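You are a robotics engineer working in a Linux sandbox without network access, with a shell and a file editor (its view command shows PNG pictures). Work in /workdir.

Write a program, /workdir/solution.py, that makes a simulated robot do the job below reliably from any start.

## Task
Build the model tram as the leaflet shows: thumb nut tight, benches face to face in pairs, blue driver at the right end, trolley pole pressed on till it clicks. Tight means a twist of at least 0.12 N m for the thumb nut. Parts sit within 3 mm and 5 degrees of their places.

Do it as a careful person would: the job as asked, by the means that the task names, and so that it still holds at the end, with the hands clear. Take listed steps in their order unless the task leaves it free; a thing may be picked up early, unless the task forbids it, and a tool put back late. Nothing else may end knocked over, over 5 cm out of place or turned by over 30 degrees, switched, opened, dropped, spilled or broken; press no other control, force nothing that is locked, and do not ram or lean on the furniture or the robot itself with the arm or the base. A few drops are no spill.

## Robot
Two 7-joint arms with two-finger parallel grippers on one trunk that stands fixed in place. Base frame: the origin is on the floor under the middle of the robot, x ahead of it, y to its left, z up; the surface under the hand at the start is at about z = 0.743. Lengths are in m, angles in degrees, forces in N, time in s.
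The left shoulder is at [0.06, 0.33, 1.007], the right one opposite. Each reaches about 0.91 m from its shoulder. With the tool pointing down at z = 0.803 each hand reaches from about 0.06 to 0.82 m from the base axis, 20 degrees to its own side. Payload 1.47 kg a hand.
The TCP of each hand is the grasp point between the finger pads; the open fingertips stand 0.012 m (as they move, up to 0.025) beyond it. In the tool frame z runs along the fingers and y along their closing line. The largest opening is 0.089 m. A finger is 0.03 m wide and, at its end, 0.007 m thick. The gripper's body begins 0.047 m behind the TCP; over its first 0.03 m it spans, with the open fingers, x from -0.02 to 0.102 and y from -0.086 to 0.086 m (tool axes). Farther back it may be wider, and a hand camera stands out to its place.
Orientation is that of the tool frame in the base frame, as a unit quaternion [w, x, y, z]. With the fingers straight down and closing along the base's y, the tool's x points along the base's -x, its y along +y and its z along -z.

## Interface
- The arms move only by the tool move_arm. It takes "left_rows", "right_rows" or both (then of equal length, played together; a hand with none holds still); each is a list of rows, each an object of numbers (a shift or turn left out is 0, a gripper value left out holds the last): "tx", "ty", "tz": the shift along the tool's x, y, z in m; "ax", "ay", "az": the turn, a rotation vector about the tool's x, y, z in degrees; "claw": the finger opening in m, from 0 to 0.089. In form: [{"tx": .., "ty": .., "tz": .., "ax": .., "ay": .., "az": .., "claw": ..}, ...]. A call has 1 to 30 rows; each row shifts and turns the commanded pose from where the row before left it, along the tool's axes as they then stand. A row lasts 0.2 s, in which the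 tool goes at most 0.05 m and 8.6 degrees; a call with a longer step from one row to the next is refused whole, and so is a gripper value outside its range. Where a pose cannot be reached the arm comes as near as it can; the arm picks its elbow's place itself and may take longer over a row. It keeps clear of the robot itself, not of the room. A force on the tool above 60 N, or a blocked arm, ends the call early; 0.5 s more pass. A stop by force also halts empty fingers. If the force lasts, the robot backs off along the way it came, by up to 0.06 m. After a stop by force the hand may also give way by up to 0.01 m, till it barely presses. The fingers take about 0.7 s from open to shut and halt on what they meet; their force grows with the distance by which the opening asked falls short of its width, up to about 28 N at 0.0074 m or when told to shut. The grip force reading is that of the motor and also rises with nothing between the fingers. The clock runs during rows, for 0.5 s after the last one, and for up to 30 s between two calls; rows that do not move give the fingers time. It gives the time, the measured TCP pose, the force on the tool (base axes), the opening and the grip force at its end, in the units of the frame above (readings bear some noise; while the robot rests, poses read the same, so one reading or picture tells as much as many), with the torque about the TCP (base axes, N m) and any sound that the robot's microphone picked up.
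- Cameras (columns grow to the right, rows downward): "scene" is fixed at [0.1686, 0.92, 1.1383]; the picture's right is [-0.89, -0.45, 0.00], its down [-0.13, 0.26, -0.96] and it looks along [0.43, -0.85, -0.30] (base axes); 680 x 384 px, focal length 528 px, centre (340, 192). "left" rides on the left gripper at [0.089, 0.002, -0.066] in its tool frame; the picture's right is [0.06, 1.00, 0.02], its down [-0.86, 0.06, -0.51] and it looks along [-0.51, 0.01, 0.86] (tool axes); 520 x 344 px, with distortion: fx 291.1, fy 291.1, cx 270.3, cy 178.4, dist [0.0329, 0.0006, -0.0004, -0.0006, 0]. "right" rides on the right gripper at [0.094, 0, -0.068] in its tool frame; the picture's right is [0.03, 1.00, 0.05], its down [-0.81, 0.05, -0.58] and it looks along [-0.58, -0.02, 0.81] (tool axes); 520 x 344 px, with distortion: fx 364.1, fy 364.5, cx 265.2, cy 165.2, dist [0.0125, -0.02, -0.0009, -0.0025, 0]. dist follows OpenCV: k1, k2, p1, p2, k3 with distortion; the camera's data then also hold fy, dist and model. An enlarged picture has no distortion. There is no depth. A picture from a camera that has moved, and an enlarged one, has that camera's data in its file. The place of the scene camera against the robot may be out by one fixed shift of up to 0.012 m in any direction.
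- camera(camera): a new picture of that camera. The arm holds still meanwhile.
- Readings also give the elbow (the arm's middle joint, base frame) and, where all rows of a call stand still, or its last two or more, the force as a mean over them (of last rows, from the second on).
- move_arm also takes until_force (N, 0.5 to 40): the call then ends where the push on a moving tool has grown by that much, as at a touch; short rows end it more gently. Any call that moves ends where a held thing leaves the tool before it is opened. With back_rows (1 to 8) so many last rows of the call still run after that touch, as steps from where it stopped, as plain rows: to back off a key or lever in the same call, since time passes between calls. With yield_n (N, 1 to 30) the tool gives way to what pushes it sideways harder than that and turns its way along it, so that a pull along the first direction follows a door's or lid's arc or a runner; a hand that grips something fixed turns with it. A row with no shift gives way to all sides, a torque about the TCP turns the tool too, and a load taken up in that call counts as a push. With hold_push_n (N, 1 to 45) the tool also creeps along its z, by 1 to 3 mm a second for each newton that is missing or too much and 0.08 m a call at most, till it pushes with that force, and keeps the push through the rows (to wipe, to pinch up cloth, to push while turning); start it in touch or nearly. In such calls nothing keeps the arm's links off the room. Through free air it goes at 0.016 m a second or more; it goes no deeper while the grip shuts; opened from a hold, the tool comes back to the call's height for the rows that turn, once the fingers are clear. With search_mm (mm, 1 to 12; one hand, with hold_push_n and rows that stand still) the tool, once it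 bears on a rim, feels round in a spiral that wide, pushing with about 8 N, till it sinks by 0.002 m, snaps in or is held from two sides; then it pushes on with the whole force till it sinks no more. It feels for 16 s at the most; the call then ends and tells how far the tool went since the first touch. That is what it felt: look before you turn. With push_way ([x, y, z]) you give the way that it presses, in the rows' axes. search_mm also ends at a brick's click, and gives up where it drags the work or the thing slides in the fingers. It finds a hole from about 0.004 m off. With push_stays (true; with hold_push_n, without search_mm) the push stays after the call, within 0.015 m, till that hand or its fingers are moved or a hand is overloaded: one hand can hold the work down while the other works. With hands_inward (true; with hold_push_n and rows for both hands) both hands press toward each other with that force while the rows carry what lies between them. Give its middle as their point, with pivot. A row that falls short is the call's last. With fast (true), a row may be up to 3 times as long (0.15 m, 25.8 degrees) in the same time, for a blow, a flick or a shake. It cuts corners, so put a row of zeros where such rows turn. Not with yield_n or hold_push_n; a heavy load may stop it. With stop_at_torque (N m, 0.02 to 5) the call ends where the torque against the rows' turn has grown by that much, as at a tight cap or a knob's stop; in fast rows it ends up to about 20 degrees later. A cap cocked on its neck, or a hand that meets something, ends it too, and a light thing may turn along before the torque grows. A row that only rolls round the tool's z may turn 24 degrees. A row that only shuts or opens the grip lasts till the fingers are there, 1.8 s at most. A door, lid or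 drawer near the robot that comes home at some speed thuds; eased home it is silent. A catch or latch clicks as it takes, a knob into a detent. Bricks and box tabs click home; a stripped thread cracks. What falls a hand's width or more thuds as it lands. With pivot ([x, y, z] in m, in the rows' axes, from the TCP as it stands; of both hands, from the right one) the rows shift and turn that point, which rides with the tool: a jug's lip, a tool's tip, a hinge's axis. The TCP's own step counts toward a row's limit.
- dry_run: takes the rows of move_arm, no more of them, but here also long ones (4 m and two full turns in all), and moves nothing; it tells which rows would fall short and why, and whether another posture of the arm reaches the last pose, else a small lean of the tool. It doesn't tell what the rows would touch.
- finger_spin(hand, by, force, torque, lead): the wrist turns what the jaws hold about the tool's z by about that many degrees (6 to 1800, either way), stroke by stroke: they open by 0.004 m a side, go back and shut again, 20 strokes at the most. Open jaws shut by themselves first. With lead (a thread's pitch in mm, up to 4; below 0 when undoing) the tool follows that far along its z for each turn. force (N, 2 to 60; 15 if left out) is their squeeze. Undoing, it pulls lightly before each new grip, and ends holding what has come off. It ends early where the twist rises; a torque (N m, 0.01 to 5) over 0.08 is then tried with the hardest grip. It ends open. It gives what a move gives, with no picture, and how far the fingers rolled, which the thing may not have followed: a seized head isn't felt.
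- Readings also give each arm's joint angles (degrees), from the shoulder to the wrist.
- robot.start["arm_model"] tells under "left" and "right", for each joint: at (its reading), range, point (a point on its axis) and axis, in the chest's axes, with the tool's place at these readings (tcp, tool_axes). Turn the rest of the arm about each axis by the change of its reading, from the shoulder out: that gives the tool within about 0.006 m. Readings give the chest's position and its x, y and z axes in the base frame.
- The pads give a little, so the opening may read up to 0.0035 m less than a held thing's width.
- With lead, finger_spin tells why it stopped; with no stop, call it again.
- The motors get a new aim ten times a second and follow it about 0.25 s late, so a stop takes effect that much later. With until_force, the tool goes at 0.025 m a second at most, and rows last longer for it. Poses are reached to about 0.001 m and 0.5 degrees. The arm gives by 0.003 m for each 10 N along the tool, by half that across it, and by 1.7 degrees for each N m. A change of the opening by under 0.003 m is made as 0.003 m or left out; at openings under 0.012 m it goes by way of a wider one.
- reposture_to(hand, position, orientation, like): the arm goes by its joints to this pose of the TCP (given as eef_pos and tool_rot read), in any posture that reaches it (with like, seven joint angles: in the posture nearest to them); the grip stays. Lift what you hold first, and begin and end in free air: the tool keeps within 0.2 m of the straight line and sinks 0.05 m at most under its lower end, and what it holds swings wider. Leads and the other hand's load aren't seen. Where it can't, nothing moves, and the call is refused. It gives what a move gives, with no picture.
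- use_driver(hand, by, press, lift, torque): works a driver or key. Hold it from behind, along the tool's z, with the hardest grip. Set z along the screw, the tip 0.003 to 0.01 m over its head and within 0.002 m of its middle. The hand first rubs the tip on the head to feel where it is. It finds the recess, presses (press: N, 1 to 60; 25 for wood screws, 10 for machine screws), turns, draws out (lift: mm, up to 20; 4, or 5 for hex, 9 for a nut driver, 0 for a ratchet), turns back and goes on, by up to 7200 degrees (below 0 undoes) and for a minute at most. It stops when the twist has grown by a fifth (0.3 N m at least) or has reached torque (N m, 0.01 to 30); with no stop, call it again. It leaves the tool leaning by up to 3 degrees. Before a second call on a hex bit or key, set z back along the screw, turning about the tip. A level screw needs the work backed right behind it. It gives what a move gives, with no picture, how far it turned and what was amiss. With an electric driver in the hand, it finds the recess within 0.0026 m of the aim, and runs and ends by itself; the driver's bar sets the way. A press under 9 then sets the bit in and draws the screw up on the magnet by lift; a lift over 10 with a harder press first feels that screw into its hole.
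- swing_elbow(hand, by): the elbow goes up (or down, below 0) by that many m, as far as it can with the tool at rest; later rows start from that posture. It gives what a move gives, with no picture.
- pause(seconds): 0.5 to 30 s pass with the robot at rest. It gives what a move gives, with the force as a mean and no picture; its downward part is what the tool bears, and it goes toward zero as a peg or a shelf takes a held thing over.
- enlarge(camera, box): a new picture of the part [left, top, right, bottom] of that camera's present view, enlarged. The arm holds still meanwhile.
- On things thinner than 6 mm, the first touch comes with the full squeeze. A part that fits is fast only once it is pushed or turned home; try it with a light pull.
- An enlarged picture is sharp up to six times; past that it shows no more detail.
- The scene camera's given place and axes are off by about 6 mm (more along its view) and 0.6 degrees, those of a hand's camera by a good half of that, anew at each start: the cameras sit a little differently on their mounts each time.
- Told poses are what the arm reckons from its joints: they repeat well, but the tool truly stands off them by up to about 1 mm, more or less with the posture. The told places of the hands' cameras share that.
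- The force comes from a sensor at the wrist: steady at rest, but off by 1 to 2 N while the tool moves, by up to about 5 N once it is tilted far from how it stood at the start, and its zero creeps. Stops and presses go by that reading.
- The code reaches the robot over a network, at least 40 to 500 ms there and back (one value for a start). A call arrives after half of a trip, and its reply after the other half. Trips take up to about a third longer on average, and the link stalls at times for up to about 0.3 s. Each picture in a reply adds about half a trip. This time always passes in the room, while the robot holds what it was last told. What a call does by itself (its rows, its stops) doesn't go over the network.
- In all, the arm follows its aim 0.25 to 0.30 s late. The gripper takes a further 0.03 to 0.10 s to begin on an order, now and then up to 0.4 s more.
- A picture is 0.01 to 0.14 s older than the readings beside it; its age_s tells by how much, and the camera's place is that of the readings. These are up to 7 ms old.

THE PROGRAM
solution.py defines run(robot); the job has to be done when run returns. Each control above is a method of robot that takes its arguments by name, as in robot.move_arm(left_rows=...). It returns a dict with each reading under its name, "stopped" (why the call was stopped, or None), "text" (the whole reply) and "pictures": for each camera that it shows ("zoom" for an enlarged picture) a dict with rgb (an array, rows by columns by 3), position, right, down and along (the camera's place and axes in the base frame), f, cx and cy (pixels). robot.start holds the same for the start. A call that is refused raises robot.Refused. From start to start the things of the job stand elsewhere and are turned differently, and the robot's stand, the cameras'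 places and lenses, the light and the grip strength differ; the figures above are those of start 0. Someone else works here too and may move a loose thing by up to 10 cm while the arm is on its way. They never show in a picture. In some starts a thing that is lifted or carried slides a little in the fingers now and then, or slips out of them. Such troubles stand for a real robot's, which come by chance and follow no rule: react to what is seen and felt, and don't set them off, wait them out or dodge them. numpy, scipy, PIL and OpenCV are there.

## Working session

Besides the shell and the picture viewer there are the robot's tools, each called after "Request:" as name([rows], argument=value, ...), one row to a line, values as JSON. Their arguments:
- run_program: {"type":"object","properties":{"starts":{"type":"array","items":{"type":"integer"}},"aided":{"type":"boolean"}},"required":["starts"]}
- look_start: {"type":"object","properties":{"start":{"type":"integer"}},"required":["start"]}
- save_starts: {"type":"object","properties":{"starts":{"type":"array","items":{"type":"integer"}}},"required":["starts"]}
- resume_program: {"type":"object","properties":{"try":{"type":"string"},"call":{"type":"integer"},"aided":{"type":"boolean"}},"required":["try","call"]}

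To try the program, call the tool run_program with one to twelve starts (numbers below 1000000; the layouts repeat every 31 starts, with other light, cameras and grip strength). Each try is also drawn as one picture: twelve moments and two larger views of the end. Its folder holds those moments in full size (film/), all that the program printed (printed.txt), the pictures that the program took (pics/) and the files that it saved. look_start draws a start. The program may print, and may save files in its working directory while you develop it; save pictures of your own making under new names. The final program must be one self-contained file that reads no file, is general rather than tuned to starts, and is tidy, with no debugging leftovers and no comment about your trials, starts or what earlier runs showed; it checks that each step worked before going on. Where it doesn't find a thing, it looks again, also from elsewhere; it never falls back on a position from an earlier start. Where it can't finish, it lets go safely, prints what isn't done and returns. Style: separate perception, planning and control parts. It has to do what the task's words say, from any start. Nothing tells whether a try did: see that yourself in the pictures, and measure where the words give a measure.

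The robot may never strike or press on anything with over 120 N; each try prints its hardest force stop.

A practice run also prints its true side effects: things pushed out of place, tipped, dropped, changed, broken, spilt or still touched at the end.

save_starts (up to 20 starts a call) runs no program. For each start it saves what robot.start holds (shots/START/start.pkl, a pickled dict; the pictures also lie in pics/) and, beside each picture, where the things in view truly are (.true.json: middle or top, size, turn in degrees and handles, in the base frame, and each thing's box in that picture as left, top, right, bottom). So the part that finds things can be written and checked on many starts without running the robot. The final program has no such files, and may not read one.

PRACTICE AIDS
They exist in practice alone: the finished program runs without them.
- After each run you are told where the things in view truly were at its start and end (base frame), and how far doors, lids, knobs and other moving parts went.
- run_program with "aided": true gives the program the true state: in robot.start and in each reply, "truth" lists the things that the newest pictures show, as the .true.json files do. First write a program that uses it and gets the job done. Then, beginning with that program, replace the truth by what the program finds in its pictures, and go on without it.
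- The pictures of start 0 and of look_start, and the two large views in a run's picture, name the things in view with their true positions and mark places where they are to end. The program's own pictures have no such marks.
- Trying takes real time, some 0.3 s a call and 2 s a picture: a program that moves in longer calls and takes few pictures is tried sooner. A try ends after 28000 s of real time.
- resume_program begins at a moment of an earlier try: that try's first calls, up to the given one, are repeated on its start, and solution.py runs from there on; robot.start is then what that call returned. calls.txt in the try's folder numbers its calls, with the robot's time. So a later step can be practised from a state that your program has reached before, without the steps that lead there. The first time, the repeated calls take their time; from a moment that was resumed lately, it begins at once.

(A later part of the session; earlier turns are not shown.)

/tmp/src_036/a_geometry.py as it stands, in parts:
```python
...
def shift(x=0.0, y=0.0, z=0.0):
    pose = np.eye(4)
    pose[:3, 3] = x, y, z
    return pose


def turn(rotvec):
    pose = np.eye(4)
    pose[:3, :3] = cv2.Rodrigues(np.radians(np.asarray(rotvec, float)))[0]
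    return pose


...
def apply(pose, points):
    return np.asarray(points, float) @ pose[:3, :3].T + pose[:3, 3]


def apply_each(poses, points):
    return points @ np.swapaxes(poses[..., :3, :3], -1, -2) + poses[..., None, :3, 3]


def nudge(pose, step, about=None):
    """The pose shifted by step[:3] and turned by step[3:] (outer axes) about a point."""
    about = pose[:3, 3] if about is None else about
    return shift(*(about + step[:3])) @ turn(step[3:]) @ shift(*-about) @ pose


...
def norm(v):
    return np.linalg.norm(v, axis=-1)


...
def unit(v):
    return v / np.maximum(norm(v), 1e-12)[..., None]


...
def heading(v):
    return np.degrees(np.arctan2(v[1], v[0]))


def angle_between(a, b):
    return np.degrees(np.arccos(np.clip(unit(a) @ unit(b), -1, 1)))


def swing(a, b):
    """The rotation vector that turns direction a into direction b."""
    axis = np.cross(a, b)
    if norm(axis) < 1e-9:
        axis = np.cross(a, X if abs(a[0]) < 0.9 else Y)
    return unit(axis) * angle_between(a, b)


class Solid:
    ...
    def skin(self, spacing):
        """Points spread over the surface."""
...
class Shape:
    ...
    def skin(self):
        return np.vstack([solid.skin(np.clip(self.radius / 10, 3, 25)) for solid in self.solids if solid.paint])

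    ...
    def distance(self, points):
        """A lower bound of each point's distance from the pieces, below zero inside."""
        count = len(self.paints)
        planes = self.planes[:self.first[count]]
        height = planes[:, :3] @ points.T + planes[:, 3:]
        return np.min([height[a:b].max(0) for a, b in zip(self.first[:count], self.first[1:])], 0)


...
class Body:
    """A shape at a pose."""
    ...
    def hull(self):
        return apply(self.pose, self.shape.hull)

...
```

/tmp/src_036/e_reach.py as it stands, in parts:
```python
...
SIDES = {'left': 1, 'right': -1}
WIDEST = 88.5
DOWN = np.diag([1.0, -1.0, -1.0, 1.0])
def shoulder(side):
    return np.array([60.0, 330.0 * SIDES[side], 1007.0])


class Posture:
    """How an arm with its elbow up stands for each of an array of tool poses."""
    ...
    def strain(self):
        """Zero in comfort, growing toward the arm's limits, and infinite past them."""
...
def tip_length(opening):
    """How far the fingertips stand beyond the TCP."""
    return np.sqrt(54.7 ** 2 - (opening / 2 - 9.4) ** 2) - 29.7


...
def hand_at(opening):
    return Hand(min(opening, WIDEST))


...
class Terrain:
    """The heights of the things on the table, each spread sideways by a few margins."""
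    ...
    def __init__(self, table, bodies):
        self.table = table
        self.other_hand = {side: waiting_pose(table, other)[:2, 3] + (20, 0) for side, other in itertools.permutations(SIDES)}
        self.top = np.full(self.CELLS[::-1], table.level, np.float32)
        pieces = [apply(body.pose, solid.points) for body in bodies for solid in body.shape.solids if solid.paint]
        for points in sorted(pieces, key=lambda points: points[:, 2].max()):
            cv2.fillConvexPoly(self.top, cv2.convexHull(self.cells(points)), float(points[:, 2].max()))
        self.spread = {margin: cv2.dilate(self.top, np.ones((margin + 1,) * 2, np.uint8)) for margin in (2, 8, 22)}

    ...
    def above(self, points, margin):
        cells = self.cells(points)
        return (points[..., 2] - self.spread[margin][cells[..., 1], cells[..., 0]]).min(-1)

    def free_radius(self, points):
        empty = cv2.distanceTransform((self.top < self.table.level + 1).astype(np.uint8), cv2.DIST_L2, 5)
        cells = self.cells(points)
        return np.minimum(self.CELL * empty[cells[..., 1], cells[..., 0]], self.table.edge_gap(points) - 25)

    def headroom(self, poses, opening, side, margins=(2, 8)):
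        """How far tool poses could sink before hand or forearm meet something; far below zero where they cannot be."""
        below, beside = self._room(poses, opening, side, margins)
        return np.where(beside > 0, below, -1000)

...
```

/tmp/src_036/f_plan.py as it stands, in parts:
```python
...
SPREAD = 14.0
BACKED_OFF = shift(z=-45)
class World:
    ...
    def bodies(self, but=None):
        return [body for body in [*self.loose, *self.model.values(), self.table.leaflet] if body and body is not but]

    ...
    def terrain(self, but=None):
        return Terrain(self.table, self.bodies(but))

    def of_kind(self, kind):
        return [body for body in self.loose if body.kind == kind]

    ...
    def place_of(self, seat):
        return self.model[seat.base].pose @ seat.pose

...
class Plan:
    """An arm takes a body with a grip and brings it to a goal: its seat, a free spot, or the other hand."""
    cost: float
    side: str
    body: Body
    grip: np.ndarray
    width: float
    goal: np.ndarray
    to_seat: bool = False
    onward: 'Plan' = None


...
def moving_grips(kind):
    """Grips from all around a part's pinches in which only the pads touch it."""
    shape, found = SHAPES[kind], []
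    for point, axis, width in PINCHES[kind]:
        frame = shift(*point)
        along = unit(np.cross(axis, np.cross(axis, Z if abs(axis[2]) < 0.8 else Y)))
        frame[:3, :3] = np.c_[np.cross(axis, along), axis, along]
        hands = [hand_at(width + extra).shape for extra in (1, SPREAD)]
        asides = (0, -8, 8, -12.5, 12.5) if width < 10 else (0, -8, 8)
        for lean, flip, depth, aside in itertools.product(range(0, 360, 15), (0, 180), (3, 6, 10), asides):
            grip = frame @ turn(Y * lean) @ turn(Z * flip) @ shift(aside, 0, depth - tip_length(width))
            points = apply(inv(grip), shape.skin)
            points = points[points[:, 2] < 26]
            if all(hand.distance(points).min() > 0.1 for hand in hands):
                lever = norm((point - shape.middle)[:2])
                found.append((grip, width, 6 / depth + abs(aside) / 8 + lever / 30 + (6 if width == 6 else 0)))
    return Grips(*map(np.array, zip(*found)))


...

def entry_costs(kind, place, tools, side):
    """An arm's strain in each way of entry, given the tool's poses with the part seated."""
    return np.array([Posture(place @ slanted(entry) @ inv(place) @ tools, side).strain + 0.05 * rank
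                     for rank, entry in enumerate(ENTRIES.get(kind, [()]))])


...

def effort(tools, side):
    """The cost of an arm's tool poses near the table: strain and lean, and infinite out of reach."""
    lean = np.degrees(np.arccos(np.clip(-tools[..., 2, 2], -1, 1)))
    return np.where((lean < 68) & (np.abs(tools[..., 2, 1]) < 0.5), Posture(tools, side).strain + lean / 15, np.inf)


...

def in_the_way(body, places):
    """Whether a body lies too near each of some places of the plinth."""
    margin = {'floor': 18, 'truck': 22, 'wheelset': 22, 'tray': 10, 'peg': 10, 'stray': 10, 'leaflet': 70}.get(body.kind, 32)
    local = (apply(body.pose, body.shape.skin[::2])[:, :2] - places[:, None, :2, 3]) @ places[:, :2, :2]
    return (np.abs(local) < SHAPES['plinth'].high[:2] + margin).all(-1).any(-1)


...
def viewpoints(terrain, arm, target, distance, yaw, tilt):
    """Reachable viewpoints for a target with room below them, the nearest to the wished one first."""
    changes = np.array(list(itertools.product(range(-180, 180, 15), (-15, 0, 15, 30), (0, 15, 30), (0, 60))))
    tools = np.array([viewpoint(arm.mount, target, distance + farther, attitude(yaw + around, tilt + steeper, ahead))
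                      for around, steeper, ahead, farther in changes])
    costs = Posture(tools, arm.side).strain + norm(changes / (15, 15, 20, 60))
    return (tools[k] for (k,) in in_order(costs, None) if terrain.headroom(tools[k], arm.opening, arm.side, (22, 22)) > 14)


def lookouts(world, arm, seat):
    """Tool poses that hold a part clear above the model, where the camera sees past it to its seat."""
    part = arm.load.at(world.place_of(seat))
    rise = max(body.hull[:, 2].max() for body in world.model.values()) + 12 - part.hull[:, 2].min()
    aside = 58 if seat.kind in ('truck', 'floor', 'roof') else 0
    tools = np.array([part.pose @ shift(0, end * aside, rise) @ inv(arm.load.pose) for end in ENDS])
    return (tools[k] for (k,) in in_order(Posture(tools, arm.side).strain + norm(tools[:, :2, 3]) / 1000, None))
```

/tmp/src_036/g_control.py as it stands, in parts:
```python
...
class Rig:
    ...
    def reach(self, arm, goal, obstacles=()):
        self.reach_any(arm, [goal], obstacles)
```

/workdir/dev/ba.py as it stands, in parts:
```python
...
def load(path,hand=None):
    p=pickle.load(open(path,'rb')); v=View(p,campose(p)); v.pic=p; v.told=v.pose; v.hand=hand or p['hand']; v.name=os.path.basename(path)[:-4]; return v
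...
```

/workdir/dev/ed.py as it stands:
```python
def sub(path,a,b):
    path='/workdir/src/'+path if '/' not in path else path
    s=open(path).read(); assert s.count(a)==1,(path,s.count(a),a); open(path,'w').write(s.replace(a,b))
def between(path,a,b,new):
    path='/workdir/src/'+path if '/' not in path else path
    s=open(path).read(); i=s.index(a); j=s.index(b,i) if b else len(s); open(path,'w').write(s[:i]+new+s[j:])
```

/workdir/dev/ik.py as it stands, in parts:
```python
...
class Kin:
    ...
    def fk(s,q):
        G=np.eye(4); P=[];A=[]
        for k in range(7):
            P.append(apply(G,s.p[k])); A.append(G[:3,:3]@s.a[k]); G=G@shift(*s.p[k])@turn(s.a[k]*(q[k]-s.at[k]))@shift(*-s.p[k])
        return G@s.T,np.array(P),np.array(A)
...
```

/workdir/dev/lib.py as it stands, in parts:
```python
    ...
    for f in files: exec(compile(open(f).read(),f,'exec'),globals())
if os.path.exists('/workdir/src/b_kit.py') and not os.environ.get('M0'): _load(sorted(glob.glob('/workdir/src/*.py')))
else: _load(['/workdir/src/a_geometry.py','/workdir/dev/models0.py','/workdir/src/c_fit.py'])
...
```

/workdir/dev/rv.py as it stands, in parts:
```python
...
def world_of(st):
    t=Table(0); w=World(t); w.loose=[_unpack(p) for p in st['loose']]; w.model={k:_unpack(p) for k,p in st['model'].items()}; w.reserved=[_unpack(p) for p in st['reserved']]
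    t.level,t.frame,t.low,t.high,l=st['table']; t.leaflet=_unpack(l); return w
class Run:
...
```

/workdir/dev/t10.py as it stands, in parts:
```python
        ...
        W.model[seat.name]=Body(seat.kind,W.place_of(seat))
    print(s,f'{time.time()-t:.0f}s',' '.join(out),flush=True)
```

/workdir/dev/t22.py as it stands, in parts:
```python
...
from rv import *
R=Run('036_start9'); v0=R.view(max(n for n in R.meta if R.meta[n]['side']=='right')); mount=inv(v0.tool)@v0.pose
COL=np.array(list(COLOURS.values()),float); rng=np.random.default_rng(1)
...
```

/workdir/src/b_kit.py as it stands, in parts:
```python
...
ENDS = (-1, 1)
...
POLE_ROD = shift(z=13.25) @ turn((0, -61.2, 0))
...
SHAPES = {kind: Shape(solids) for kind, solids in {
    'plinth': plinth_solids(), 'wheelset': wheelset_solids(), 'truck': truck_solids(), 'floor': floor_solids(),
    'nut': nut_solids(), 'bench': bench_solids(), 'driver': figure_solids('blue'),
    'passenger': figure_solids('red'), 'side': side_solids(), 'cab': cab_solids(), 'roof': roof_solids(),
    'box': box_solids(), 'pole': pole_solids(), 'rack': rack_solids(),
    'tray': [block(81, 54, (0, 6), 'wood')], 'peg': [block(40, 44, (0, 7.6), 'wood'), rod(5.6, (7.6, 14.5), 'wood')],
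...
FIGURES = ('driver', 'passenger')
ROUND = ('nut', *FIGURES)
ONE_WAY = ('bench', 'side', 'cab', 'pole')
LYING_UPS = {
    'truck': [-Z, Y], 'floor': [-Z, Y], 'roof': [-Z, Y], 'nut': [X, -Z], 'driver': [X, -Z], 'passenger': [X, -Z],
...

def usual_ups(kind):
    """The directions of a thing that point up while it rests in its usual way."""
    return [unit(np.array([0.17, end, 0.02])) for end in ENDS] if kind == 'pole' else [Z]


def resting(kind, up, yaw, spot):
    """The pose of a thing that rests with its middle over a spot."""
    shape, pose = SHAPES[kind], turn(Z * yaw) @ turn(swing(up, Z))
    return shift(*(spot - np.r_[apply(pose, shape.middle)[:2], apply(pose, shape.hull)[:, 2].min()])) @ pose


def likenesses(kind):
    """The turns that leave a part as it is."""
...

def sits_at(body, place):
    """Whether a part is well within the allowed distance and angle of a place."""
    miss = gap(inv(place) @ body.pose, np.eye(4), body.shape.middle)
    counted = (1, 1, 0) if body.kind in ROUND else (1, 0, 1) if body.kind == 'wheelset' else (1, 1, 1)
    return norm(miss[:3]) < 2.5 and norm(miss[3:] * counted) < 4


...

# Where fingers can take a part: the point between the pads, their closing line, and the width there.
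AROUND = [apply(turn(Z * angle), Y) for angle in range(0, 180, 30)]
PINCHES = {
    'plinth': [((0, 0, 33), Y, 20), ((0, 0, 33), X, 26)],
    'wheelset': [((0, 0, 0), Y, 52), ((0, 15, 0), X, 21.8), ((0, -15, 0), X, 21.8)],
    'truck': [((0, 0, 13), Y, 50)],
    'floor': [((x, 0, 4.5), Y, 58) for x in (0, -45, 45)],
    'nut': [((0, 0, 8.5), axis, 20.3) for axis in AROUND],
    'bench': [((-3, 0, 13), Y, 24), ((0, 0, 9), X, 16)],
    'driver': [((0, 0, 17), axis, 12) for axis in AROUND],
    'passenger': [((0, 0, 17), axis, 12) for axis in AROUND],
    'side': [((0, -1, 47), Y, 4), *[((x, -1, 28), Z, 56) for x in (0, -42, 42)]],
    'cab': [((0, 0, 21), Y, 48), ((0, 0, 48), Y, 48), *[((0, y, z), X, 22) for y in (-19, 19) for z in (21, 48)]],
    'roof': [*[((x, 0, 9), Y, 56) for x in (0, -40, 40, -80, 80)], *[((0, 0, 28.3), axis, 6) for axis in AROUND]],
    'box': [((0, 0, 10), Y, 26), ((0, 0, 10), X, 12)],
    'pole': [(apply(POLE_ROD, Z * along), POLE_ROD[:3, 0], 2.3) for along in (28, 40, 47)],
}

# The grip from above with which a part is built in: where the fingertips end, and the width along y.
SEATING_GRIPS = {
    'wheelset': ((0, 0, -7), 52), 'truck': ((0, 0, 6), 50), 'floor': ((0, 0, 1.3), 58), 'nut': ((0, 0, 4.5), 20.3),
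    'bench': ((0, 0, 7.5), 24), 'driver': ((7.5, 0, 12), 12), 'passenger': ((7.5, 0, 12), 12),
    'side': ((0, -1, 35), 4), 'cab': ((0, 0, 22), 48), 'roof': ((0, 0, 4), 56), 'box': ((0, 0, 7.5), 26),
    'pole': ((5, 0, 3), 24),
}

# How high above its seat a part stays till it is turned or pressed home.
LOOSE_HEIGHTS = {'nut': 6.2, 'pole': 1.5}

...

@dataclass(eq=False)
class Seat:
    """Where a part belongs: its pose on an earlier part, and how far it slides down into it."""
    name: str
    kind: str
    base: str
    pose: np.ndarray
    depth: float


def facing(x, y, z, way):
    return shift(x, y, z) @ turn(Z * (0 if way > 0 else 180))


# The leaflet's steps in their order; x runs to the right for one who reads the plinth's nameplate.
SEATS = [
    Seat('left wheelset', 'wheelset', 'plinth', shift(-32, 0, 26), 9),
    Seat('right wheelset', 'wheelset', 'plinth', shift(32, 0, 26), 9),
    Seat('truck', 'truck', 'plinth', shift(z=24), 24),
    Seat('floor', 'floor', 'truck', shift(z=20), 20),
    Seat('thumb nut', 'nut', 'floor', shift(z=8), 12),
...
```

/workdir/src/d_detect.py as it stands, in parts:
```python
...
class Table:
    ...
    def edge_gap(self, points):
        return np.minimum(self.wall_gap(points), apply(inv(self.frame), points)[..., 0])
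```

```bash
cd /workdir/dev && cat > /tmp/e.py <<'E'
from ed import *
between('b_kit.py',"LYING_UPS = {","def usual_ups",'''SQUAT = ('nut', 'bench', 'box')

# The directions of a fallen part that may point up, in the order of how hard it is to right the part from there.
LYING_UPS = {
    'truck': [Y, unit(0.24 * Y - Z)], 'floor': [-Z], 'roof': [unit(0.5 * Y - Z)], 'nut': [X, -Z], 'driver': [X],
    'passenger': [X], 'bench': [-X, Y, -Y, X], 'cab': [X, -X, Y, -Y, -Z], 'box': [Y, X, -Z],
    'side': [unit(Y + 0.04 * Z), unit(-Y + 0.07 * Z)],
}


''')
sub('b_kit.py','''def resting(kind''','''def faces(kind):
    return usual_ups(kind) + LYING_UPS.get(kind, [])


def resting(kind''')
sub('b_kit.py','''def sits_at(''','''def releases(kind, up):
    """The poses, against one at rest, in which a part may be let go, with their costs; squat parts tip home."""
    rest, found = resting(kind, up, 0, np.zeros(3)), {}
    tilts = [20 * end * axis for end in ENDS for axis in (X, Y) if kind in SQUAT]
    for tilt, likeness in itertools.product([np.zeros(3), *tilts], likenesses(kind)):
        pose = turn(tilt) @ rest @ likeness
        pose = shift(z=-Body(kind, pose).hull[:, 2].min()) @ pose
        found.setdefault(tuple(pose[2, :3].round(2)), (norm(tilt) / 20, inv(rest) @ pose))
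    return list(found.values())


def at_rest(body, level):
    """A fitted pose, spun level where the part is round, and put on the table where it is all but there."""
    pose, shape = body.pose, body.shape
    if body.kind in ROUND and (body.kind in FIGURES or abs(pose[2, 2]) < 0.9):
        pose = pose @ turn(Z * heading(pose[2]))
    if body.kind == 'wheelset':
        pose = pose @ turn(Y * heading(pose[2, [2, 0]]))
    if apply(pose, shape.hull)[:, 2].min() > level + 2.5:
        return pose
    if pose[2, 2] > 0 and norm(pose[2, :2]) * shape.radius < 1.5:
        pose = nudge(pose, np.r_[0, 0, 0, swing(pose[:3, 2], Z)], body.middle)
    return shift(z=level - apply(pose, shape.hull)[:, 2].min()) @ pose


def sits_at(''')
between('b_kit.py',"    'truck': [((0, 0, 13), Y, 50)],","    'pole': [(apply(POLE_ROD",'''    'truck': [*[((x, 0, 13), Y, 50) for x in (0, -40, 40)], *[((x, y, 10), Z, 20) for x in (-44, 44) for y in (-21, 21)]],
    'floor': [((x, 0, 4), Y, 58) for x in (0, -45, 45, -85, 85)],
    'nut': [*[((0, 0, z), axis, 20.3) for axis in AROUND for z in (8.5, 12)], *[((0, 0, 5), axis, 20.3) for axis in AROUND]],
    'bench': [*[((x, 0, z), Y, 24) for x, z in ((-3, 13), (-6, 19), (6, 11))], *[((0, y, 10), X, 16) for y in (0, -8, 8)]],
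    **dict.fromkeys(FIGURES, [((0, 0, z), axis, 12) for axis in AROUND for z in (17, 21)]),
    'side': [*[((x, -1, 47), Y, 4) for x in (0, -42, 42)], *[((x, -1, 28), Z, 56) for x in (0, -42, 42, -58, 58)]],
    'cab': [*[((0, 0, z), Y, 48) for z in (8, 21, 48)], *[((0, y, z), X, 22) for y in (-19, 19) for z in (8, 21, 48)]],
    'roof': [*[((x, 0, 9), Y, 56) for x in (0, -40, 40, -80, 80)], *[((0, 0, 28.3), axis, 6) for axis in AROUND]],
    'box': [((0, 0, 10), Y, 26), *[((x, 0, z), Y, 26) for x in (-4.5, 4.5) for z in (1.5, 14.7)],
            ((0, 0, 10), X, 12), *[((0, y, z), X, 12) for y in (-8, 8) for z in (4, 12)]],
''')

between('f_plan.py',"@dataclass\nclass Grips:","@dataclass\nclass Plan:",'''@dataclass
class Grips:
    """Tool poses in a part's frame, with the width held and a cost for each."""
    poses: np.ndarray
    widths: np.ndarray
    costs: np.ndarray

    def best(self, more_costs, count=None):
        """Some of the grips that stay possible with more costs, the cheapest first."""
        costs = self.costs + more_costs
        kept = cheapest(costs, count)
        return Grips(self.poses[kept], self.widths[kept], costs[kept])


''')
between('f_plan.py',"        asides = (0, -8, 8, -12.5, 12.5) if","def entry_costs(",'''        is_small = width < 10 or shape.radius < 25
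        asides, depths = ((0, -8, 8, -12.5, 12.5), (2, 3.5, 6, 10)) if is_small else ((0, -8, 8), (3, 6, 10))
        for lean, flip, depth, aside in itertools.product(range(0, 360, 15), (0, 180), depths, asides):
            grip = frame @ turn(Y * lean) @ turn(Z * flip) @ shift(aside, 0, depth - tip_length(width))
            points = apply(inv(grip), shape.skin)
            points = points[points[:, 2] < 26]
            if all(hand.distance(points).min() > 0.1 for hand in hands):
                lever = norm((point - shape.middle)[:2])
                found.append((grip, width, 6 / depth + abs(aside) / 8 + lever / 30 + (6 if width == 6 else 0)))
    return Grips(*map(np.array, zip(*found)))


@functools.cache
def seating_grips(kind):
    """The grips with which a part can be built in, and for each the part's pose against its seat."""
    tip, width = SEATING_GRIPS[kind]
    found = [(likeness @ shift(*tip) @ turn(Z * flip) @ DOWN @ shift(z=-tip_length(width)), width, 0.0, inv(likeness))
             for flip in (0, 180) for likeness in likenesses(kind)]
    *grips, endings = map(np.array, zip(*found))
    return Grips(*grips), endings


@functools.cache
def handover_costs(kind):
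    """For each moving grip and each seating grip, a cost for how narrowly the two hands miss each other."""
    grips, (seatings, _) = moving_grips(kind), seating_grips(kind)
    costs = np.full((len(grips.poses), len(seatings.poses)), np.inf)
    for k, n in np.ndindex(costs.shape) if SHAPES[kind].radius > 35 else ():
        giving, taking = hand_at(round(grips.widths[k]) + 8), hand_at(seatings.widths[n] + SPREAD)
        between = inv(seatings.poses[n]) @ grips.poses[k]
        room = min(taking.shape.distance(apply(between, giving.fingers[::3])).min(),
                   taking.shape.distance(apply(between, giving.body)).min() - 3)
        costs[k, n] = 12 / room + 4 * max(0, -between[2, 2]) if room > 2.5 and between[2, 2] > -0.8 else np.inf
    return costs


''')
between('f_plan.py',"def effort(tools, side):","def in_the_way(",'''def lean_costs(tools):
    lean = np.degrees(np.arccos(np.clip(-tools[..., 2, 2], -1, 1)))
    return np.where((lean < 68) & (np.abs(tools[..., 2, 1]) < 0.75), lean / 20 + (lean / 50) ** 4, np.inf)


def effort(tools, side):
    """The cost of an arm's tool poses near the table: strain and lean, and infinite out of reach."""
    return Posture(tools, side).strain + lean_costs(tools)


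def barred_by_table(grips, pose, level=0.0):
    """Infinite for the grips on a part in which the hand would meet the table, else zero."""
    tools, lowest = pose @ grips.poses, np.zeros(len(grips.poses))
    for width in np.unique(grips.widths):
        some = grips.widths == width
        lowest[some] = (tools[some, 2, :3] @ hand_at(round(width)).shape.hull.T).min(1) + tools[some, 2, 3]
    return np.where(lowest > level + 0.6, 0, np.inf)


def cheapest(costs, limit=None):
    """The flat indices of the lowest finite costs, the lowest first."""
    order = np.argsort(costs, axis=None)[:limit]
    return order[np.isfinite(costs.ravel()[order])]


def in_order(costs, limit=None):
    return zip(*np.unravel_index(cheapest(costs, limit), costs.shape))


def by_cost(plans):
    return sorted(plans, key=lambda plan: plan.cost)


class Planner:
    """Finds ways to bring one loose body to its seat, or to other places on the table."""

    def __init__(self, world, body, ignored=None, kept_free=()):
        others = [other for other in world.bodies(body) if other is not ignored]
        self.world, self.body, self.kind = world, body, body.kind
        self.terrain, self.ground = Terrain(world.table, others), Terrain(world.table, [*others, *world.reserved, *kept_free])

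    def _fits(self, tool, width, side):
        approach = np.array([tool, tool @ shift(z=-20), tool @ BACKED_OFF])
        return self.terrain.headroom(tool, width, side) > 0.4 \\
            and self.terrain.headroom(approach, width + SPREAD, side).min() > 0.4

    def _pick_costs(self, grips, side):
        """What it costs an arm to take the body where it lies with each grip."""
        tools = self.body.pose @ grips.poses
        costs = effort(tools, side) + barred_by_table(grips, self.body.pose, self.world.table.level - 0.2)
        for k in cheapest(costs + grips.costs):
            costs[k] += 0 if self._fits(tools[k], grips.widths[k], side) else np.inf
        return costs

    @functools.cached_property
    def _picks(self):
        return {side: self._pick_costs(moving_grips(self.kind), side) for side in SIDES}

    def _seating_costs(self, seat, side):
        """What it costs an arm to build the part in with each seating grip."""
        place, (grips, endings) = self.world.place_of(seat), seating_grips(self.kind)
        held = endings @ grips.poses
        room = self.terrain.headroom(shift(z=seat.depth + 25) @ place @ held, grips.widths[0], side)
        looking = Posture(shift(z=20) @ lookouts(self.world, seat)[:, None] @ held, side).strain.min(0)
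        looks_outward = (seat.pose @ held)[:, 0, 0] * seat.pose[0, 3] < -40
        costs = np.maximum(looking, entry_costs(self.kind, place, place @ held, side).min(0)) + 1.5 * looks_outward
        return np.where(room > -20, costs, np.inf)

    def direct(self, seat):
        (grips, endings), plans = seating_grips(self.kind), []
        for side in SIDES:
            costs = self._seating_costs(seat, side) + self._pick_costs(grips, side)
            plans += [Plan(costs[k], side, self.body, grips.poses[k], grips.widths[k], ending=endings[k])
                      for k in cheapest(costs, 3)]
        return by_cost(plans)

    def spots(self, up):
        """Resting poses on free parts of the table, with a cost for distance and lack of room."""
        body, table = self.body, self.world.table
        grid = np.array(list(itertools.product(range(320, 800, 40), range(-600, 640, 40), [table.level])))
        room = self.ground.free_radius(grid) - body.shape.radius * (0.6 if body.shape.radius > 60 else 1)
        grid, room = grid[room > 14], room[room > 14]
        turned = np.array([resting(self.kind, up, yaw, np.zeros(3)) for yaw in range(0, 360, 30)])
        poses = (np.array([shift(*spot) for spot in grid]).reshape(-1, 1, 4, 4) @ turned).reshape(-1, 4, 4)
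        costs = np.repeat(norm(grid - body.middle) / 200 + 40 / room, len(turned))
        points = apply_each(poses, body.shape.skin[::3])
        free = (self.ground.above(points * (1, 1, 0) + Z * table.level, 22) > -1) & (table.edge_gap(points).min(-1) > 30) \\
            & (norm(points - apply(body.pose, body.shape.skin[::3])).max(-1) > 8)
        return poses[free], costs[free]

    def moves(self, goals, goal_costs):
        """Plans that set the body down at one of some poses, which all have the same direction up."""
        plans = []
        for side in SIDES:
            near = cheapest(np.where(norm(goals[:, :3, 3] - shoulder(side)) < 830, goal_costs, np.inf), 900)
            near = np.r_[near[:100], near[100::5]]
            if not len(near):
                continue
            grips = moving_grips(self.kind)
            standing = lean_costs(goals[0] @ grips.poses) + barred_by_table(grips, goals[0], self.world.table.level)
            grips, taken = grips.best(self._picks[side] + standing, 240), set()
            tools = goals[near, None] @ grips.poses
            total = goal_costs[near, None] + grips.costs + Posture(tools, side).strain
            for row, k in in_order(total, 1500):
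                if len(taken) < 12 and not {('goal', row), ('grip', k)} & taken and self._fits(tools[row, k], grips.widths[k], side):
                    taken |= {('goal', row), ('grip', k)}
                    plans.append(Plan(total[row, k], side, self.body, grips.poses[k], grips.widths[k], goals[near[row]]))
        return by_cost(plans)

    def set_downs(self, arm):
        """Free places where an arm can stand what it holds, the best first."""
        spots = [(goals @ release, costs + cost) for up in faces(self.kind)
                 for goals, costs in [self.spots(up)] for cost, release in releases(self.kind, up)
                 if len(goals) and np.isfinite(lean_costs(goals[0] @ release @ inv(arm.load.pose)))]
        goals, costs = (np.concatenate(column) for column in zip(self.spots(self.body.pose[2, :3]), *spots))
        tools = goals @ inv(arm.load.pose)
        return (goals[k] for k in cheapest(costs + effort(tools, arm.side), 600)
                if self._fits(shift(z=8) @ tools[k], arm.width, arm.side))

    def _onward_grips(self, seat, rank, side):
        """The grips with which an arm gets the part on from a face: to its seat, the other hand or an easier face."""
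        ups = faces(self.kind)
        rests = [resting(self.kind, up, 0, np.zeros(3)) for up in ups]
        if ups[rank][2] == 1:
            grips, costs = seating_grips(self.kind)[0], self._seating_costs(seat, side)
        else:
            grips = moving_grips(self.kind)
            costs = (handover_costs(self.kind) + self._seating_costs(seat, OTHER[side])).min(1)
            for up, rest in zip(ups[:rank], rests) if self.kind != 'pole' else ():
                for cost, release in releases(self.kind, up):
                    turned = cost + lean_costs(rest @ release @ grips.poses) + barred_by_table(grips, rest @ release)
                    costs = np.minimum(costs, turned + 8 * (up[2] < 1))
        return grips.best(costs + lean_costs(rests[rank] @ grips.poses) + barred_by_table(grips, rests[rank]), 30)

    def stagings(self, seat, rank):
        """Plans that lay the body on one of its faces, at a spot from where it can be got on."""
        up, grips, picks = faces(self.kind)[rank], moving_grips(self.kind), np.minimum(*self._picks.values())
        rest, ways = resting(self.kind, up, 0, np.zeros(3)), releases(self.kind, up)
        ways = [ways[k] for k in cheapest(np.array([
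            cost + (grips.costs + picks + lean_costs(rest @ release @ grips.poses) + barred_by_table(grips, rest @ release)).min()
            for cost, release in ways]), 3)]
        goals, costs = self.spots(up)
        onward = np.full(len(goals), np.inf)
        for side in SIDES if ways else ():
            grips = self._onward_grips(seat, rank, side)
            total = grips.costs + Posture(goals[:, None] @ grips.poses, side).strain
            for row in cheapest(costs + total.min(1, initial=np.inf), 700):
                k = total[row].argmin()
                if total[row, k] < onward[row] and self._fits(goals[row] @ grips.poses[k], grips.widths[k], side):
                    onward[row] = total[row, k]
        return by_cost(plan for cost, release in ways for plan in self.moves(goals @ release, costs + cost + 1.5 * onward + 4))

    def handovers(self, seat):
        """Plans in which one hand lifts the body and the other takes it over with a seating grip."""
        grips, (seatings, endings), plans = moving_grips(self.kind), seating_grips(self.kind), []
        for giver, taker in OTHER.items():
            pairs = (grips.costs + self._picks[giver])[:, None] + handover_costs(self.kind) + self._seating_costs(seat, taker)
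            for k, n in in_order(pairs, 4):
                for cost, meeting in self._meetings(giver, grips.poses[k], taker, seatings.poses[n]):
                    onward = Plan(0, taker, self.body, seatings.poses[n], seatings.widths[n], ending=endings[n])
                    plans.append(Plan(pairs[k, n] + cost, giver, self.body, grips.poses[k], grips.widths[k], meeting,
                                      onward=onward))
        return by_cost(plans)

    def _meetings(self, giver, giving, taker, taking):
        """Poses of a part, low over free table, that both hands reach with their grips."""
        level, inward = self.world.table.level, -SIDES[taker]
        grid = np.array(list(itertools.product(range(400, 720, 40), range(-240, 280, 40), (level + 90, level + 170))))
        costs = 60 / np.clip(self.ground.free_radius(grid), 10, 80) + np.abs(grid[:, 1]) / 200 + (grid[:, 2] - level) / 60
        best = np.argsort(costs)[:40]
        turned = np.array([turn(Z * yaw) @ turn(X * inward * lean) @ turn(Z * roll) @ DOWN for yaw, lean, roll in
                           itertools.product(range(-60, 61, 20), range(25, 75, 15), range(0, 360, 20))])
        takes = np.array([shift(*spot) for spot in grid[best]])[:, None] @ turned
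        parts = takes @ inv(taking)
        gives = parts @ giving
        total = costs[best, None] + Posture(takes, taker).strain + Posture(gives, giver).strain \\
            + 3 * norm(takes[..., :3, 2] - unit(inward * Y - Z)) + 3 * norm(gives[..., :3, 2] + unit(inward * Y + Z))
        clear = ((total[k], parts[k]) for k in in_order(total, 400)
                 if min(self.terrain.headroom(takes[k], 40, taker), self.terrain.headroom(gives[k], 40, giver),
                        self.terrain.above(apply(parts[k], self.body.shape.skin), 22)) > 30)
        return itertools.islice(clear, 0, 30, 15)

    def plans(self, seat):
        """Plans that bring the body to its seat or nearer to it, the best first."""
        yield from self.direct(seat)
        first_lying = int(self.kind != 'pole')
        yield from self.stagings(seat, 0) if first_lying else ()
        yield from self.handovers(seat)
        for rank in range(first_lying, len(faces(self.kind))):
            yield from self.stagings(seat, rank)


''')
between('f_plan.py',"def lookouts(",None,'''def lookouts(world, seat):
    """Poses of a held part, clear above the model, in which the hand's camera sees past it to its seat."""
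    part = Body(seat.kind, world.place_of(seat))
    rise = max(body.hull[:, 2].max() for body in world.model.values()) + 12 - part.hull[:, 2].min()
    aside = 58 if seat.kind in ('truck', 'floor', 'roof') else 0
    return np.array([part.pose @ shift(0, end * aside, rise) for end in ENDS])


def easiest_first(tools, side):
    return tools[cheapest(Posture(tools, side).strain + norm(tools[:, :2, 3]) / 1000)]
''')
sub('f_plan.py',"(tools[k] for (k,) in in_order(costs, None) if terrain","(tools[k] for k in cheapest(costs) if terrain")
sub('f_plan.py','''a goal: its seat, a free spot, or the other hand."""''','''its seat (ending) or to a goal: a free spot or the other hand."""''')
sub('f_plan.py','''    goal: np.ndarray
    to_seat: bool = False
''','''    goal: np.ndarray = None
    ending: np.ndarray = None
''')
sub('e_reach.py',"WIDEST = 88.5","OTHER = {'left': 'right', 'right': 'left'}\nWIDEST = 88.5")
sub('e_reach.py',"for side, other in itertools.permutations(SIDES)}","for side, other in OTHER.items()}")
E
python3 - < /tmp/e.py && cat > t21.py <<'E'
# righting plans from every face, in a saved world: t21.py kinds
from rv import *
R=Run('036_start9'); rng=np.random.default_rng(int(os.environ.get('SEED',0)))
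EXTRA={'bench':[unit(np.array([-15.5,0,-12]))],'nut':[unit(np.array([.67,0,.74]))],'driver':[-Z],'truck':[X],'floor':[Y],'roof':[Y],'side':[-Z],'pole':[Z]}
for kind in sys.argv[1:]:
    seat=[s for s in SEATS if s.kind==kind][0]; t=time.time(); n=len(moving_grips(kind).poses); handover_costs(kind); print(kind,n,'grips',f'{time.time()-t:.0f}s')
    st=[s for n,s in sorted(R.states.items()) if len(s['model'])==SEATS.index(seat)+1][0]
    for up in faces(kind)+EXTRA.get(kind,[]):
        W=world_of(st); b=W.of_kind(kind)[0]; goals,_=Planner(W,b).spots(up); goals=goals[goals[:,0,3]<700]; b.pose=goals[rng.integers(len(goals))]; out=[]; t=time.time()
        for it in range(6):
            b.pose=at_rest(b,W.table.level); p=next(Planner(W,b).plans(seat),None)
            if not p: out.append('NONE'); break
            l1=angle_between((b.pose@p.grip)[:3,2],-Z)
            if p.ending is not None: out.append(f'{p.side[0]} seat'); break
            l2=angle_between((p.goal@p.grip)[:3,2],-Z); pts=apply(inv(p.grip),b.shape.skin); depth=tip_length(p.width)-pts[(np.abs(pts[:,0])<14.5)&(np.abs(pts[:,1])>p.width/2-.45),2].min(initial=99)
            out.append(f'{p.side[0]} c{p.cost:.0f} w{p.width} d{depth:.0f} {l1:.0f}>{l2:.0f} '+('hand' if p.onward else str(p.goal[2,:3].round(1))))
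            if p.onward: break
            ups=[apply(l,u) for u in faces(kind) for l in likenesses(kind)]; u=max(ups,key=lambda u:u@p.goal[2,:3]); b.pose=p.goal; b.pose=nudge(b.pose,np.r_[0,0,0,swing(p.goal[:3,:3]@u,Z)],b.middle); b.pose=shift(z=W.table.level-b.hull[:,2].min())@b.pose
        print('  ',up.round(1),f'{time.time()-t:.0f}s',' | '.join(out),flush=True)
E
(python3 t21.py bench box nut driver pole > /tmp/o1 2>&1 & python3 t21.py cab side roof truck floor wheelset > /tmp/o2 2>&1; wait); cat /tmp/o1 /tmp/o2
```

```text
bench 5760 grips 1s
   [0. 0. 1.] 3s r c8 w24 d25 0>0 [0. 0. 1.] | l seat
   [-1. -0. -0.] 2s r c16 w24 d12 30>40 [-0.3  0.   0.9] | l seat
   [0. 1. 0.] 2s r c14 w16 d15 30>40 [0.  0.3 0.9] | l seat
   [-0. -1. -0.] 6s r c15 w16 d22 0>0 [ 0. -1.  0.] | r c14 w16 d19 30>40 [ 0.  -0.3  0.9] | l seat
   [1. 0. 0.] 2s r c16 w24 d8 15>55 [0.3 0.  0.9] | l seat
   [-0.8  0.  -0.6] 5s r c19 w24 d16 7>25 [-0.9  0.  -0.3] | r c13 w24 d12 30>40 [-0.3  0.   0.9] | l seat
box 9600 grips 1s
   [0. 0. 1.] 0s r seat
   [0. 1. 0.] 9s l c14 w12 d23 0>0 [0. 1. 0.] | l c11 w12 d16 30>40 [-0.   0.3  0.9] | l seat
   [1. 0. 0.] 4s r c12 w26 d8 15>55 [0.3 0.  0.9] | l seat
   [-0. -0. -1.] 10s l c21 w12 d9 30>40 [ 0.  -0.9 -0.3] | l c10 w12 d16 30>40 [ 0.  -0.3  0.9] | l seat
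nut 17280 grips 2s
   [0. 0. 1.] 0s r seat
   [1. 0. 0.] 3s r c16 w20.3 d6 15>55 [0.3 0.  0.9] | r seat
   [-0. -0. -1.] 14s r c32 w20.3 d7 0>0 [ 0.  0. -1.] | r c26 w20.3 d9 60>10 [ 0.8 -0.5 -0.3] | r c14 w20.3 d6 15>55 [0.3 0.  0.9] | r seat
   [0.7 0.  0.7] 4s r c8 w20.3 d9 3>25 [0.3 0.  0.9] | r seat
driver 11520 grips 2s
   [0. 0. 1.] 0s l seat
   [1. 0. 0.] 5s l c22 w12 d6 0>0 [1. 0. 0.] | l c14 w12 d8 60>30 [0. 0. 1.] | l seat
   [-0. -0. -1.] 11s r c32 w12 d12 30>60 [ 0. -1.  0.] | l c15 w12 d8 60>30 [0. 0. 1.] | r seat
pole 1462 grips 1s
   [ 0.2 -1.   0. ] 2s l c15 w2.3 d1 38>36 hand
   [0.2 1.  0. ] 4s r c22 w2.3 d7 9>9 [0.2 1.  0. ] | r c14 w2.3 d1 38>38 hand
   [0. 0. 1.] 0s l seat
cab 2053 grips 1s
   [0. 0. 1.] 0s l seat
   [1. 0. 0.] 3s r c13 w48 d19 45>45 [0. 0. 1.] | r seat
   [-1. -0. -0.] 3s l c13 w48 d19 45>45 [0. 0. 1.] | l seat
   [0. 1. 0.] 2s l c7 w22 d15 0>50 hand
   [-0. -1. -0.] 3s r c13 w22 d18 30>60 [0. 0. 1.] | r seat
   [-0. -0. -1.] 8s l c15 w22 d35 45>65 hand
side 2863 grips 2s
   [0. 0. 1.] 0s r seat
   [0. 1. 0.] 2s l c9 w56 d9 2>50 hand
   [ 0.  -1.   0.1] 2s r c9 w56 d7 4>50 hand
   [-0. -0. -1.] 0s NONE
roof 2459 grips 3s
   [0. 0. 1.] 0s l seat
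   [ 0.   0.4 -0.9] 0s NONE
   [0. 1. 0.] 0s NONE
truck 1898 grips 2s
   [0. 0. 1.] 0s l seat
   [0. 1. 0.] 3s l c8 w20 d16 15>50 hand
   [ 0.   0.2 -1. ] 0s NONE
   [1. 0. 0.] 2s l c15 w50 d27 30>60 [0. 0. 1.] | l seat
floor 1459 grips 1s
   [0. 0. 1.] 0s l seat
   [-0. -0. -1.] 0s NONE
   [0. 1. 0.] 0s NONE
wheelset 1260 grips 0s
   [0. 0. 1.] 0s l seat
```

```bash
cd /workdir/dev && cat > /tmp/e.py <<'E'
from ed import *
between('b_kit.py',"AROUND = [apply","# The grip from above",'''AROUND = [apply(turn(Z * angle), Y) for angle in range(0, 180, 30)]


def across(width, axes, xs=(0,), ys=(0,), zs=(0,)):
    """Where fingers can take a part: the points between the pads, their closing lines, and the width there."""
    return [(np.array(point), axis, width) for *point, axis in itertools.product(xs, ys, zs, axes)]


PINCHES = {
    'plinth': across(20, [Y], zs=[33]) + across(26, [X], zs=[33]),
    'wheelset': across(52, [Y]) + across(21.8, [X], ys=(-15, 15)),
    'truck': across(50, [Y], (0, -40, 40), zs=(6, 13)) + across(20, [Z], (-44, 44), (-21, 21), [10]),
    'floor': across(58, [Y], (0, -45, 45, -85, 85), zs=[4]) + across(8, [Z], (-74, 74), (-25, 25), [4]),
    'nut': across(20.3, AROUND, zs=(5, 8.5, 12)),
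    'bench': across(24, [Y], [-3], zs=[13]) + across(24, [Y], [-6], zs=[19]) + across(24, [Y], [6], zs=[11])
    + across(16, [X], ys=(0, -8, 8), zs=[10]),
    **dict.fromkeys(FIGURES, across(12, AROUND, zs=(17, 21))),
    'side': across(4, [Y], (0, -42, 42), [-1], [47]) + across(56, [Z], (0, -42, 42, -58, 58), [-1], [28])
    + across(10, [Y], (-42, 42), zs=[2.4]),
    'cab': across(48, [Y], zs=(8, 21, 48)) + across(22, [X], ys=(-19, 19), zs=(8, 21, 48)),
    'roof': across(56, [Y], (0, -40, 40, -80, 80), zs=[9]) + across(38.3, [Y], (0, -40, 40), zs=[2.3])
    + across(7, [Z], (-45, 45), (-24, 24), [9.5]) + across(6, AROUND, zs=[28.3]),
    'box': across(26, [Y], zs=[10]) + across(26, [Y], (-4.5, 4.5), zs=(1.5, 14.7)) + across(12, [X], ys=(0, -8, 8), zs=(4, 11)),
    'pole': [(apply(POLE_ROD, Z * along), POLE_ROD[:3, 0], 2.3) for along in (28, 40, 47)],
}

''')
sub('b_kit.py',"# Where fingers can take a part: the point between the pads, their closing line, and the width there.\n","")
sub('b_kit.py',"unit(0.5 * Y - Z)","unit(0.59 * Y - Z)")
sub('f_plan.py',"12 / room + 4 * max(0, -between[2, 2]) if room > 2.5 and between[2, 2] > -0.8 else","12 / room + 2 * max(0, -between[2, 2]) if room > 2.5 else")
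sub('f_plan.py',"range(25, 75, 15)","range(25, 105, 15)")
E
python3 - < /tmp/e.py; (python3 t21.py roof truck floor > /tmp/o1 2>&1 & SEED=1 python3 t21.py side roof truck floor > /tmp/o2 2>&1; wait); cat /tmp/o1 /tmp/o2
```

```text
roof 2958 grips 3s
   [0. 0. 1.] 0s l seat
   [ 0.   0.5 -0.9] 0s NONE
   [0. 1. 0.] 2s l c19 w6.0 d7 45>45 [0. 0. 1.] | l seat
truck 2883 grips 2s
   [0. 0. 1.] 0s l seat
   [0. 1. 0.] 2s l c8 w20 d16 15>50 hand
   [ 0.   0.2 -1. ] 3s l c19 w50 d23 61>66 hand
   [1. 0. 0.] 3s l c14 w50 d20 45>45 [0. 0. 1.] | l seat
floor 2868 grips 3s
   [0. 0. 1.] 0s l seat
   [-0. -0. -1.] 4s l c16 w58 d7 0>110 hand
   [0. 1. 0.] 3s l c8 w8 d14 0>50 hand
side 3321 grips 2s
   [0. 0. 1.] 0s r seat
   [0. 1. 0.] 3s r c9 w56 d9 2>50 hand
   [ 0.  -1.   0.1] 3s l c9 w56 d7 4>50 hand
   [-0. -0. -1.] 4s r c14 w10 d12 0>95 hand
roof 2958 grips 3s
   [0. 0. 1.] 0s r seat
   [ 0.   0.5 -0.9] 9s r c22 w38.3 d3 31>31 [ 0.   0.5 -0.9] | r c16 w38.3 d7 34>95 hand
   [0. 1. 0.] 1s r c21 w6.0 d11 30>60 [0. 0. 1.] | r seat
truck 2883 grips 2s
   [0. 0. 1.] 0s r seat
   [0. 1. 0.] 2s l c8 w20 d16 15>50 hand
   [ 0.   0.2 -1. ] 4s l c15 w50 d16 13>80 hand
   [1. 0. 0.] 2s r c13 w50 d27 30>60 [0. 0. 1.] | r seat
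floor 2868 grips 3s
   [0. 0. 1.] 0s l seat
   [-0. -0. -1.] 4s l c16 w58 d7 0>110 hand
   [0. 1. 0.] 3s l c8 w8 d14 0>50 hand
```

```bash
cd /workdir/dev && cat > /tmp/a.py <<'E'
from ik import *
for side in SIDES:
    K=Kin(side)
    for q in ([10,20,0,90,40,70,30],[-20,10,0,110,-50,50,-60]):
        T=K.fk(q)[0]; P=Posture(T,side); way=P.wrist-shoulder(side); hinge=unit(np.cross(Z,way)); axis=np.cross(P.forearm,T[:3,2])
        print(side,q,round(heading(way)),round(heading((axis@hinge,axis@np.cross(P.forearm,hinge)))),P.bend.round(),P.roll.round())
E
python3 - < /tmp/a.py
```

```text
left [10, 20, 0, 90, 40, 70, 30] -10 -40 70.0 30.0
left [-20, 10, 0, 110, -50, 50, -60] 20 50 50.0 -60.0
right [10, 20, 0, 90, 40, 70, 30] 10 40 70.0 -30.0
right [-20, 10, 0, 110, -50, 50, -60] -20 -50 50.0 60.0
```

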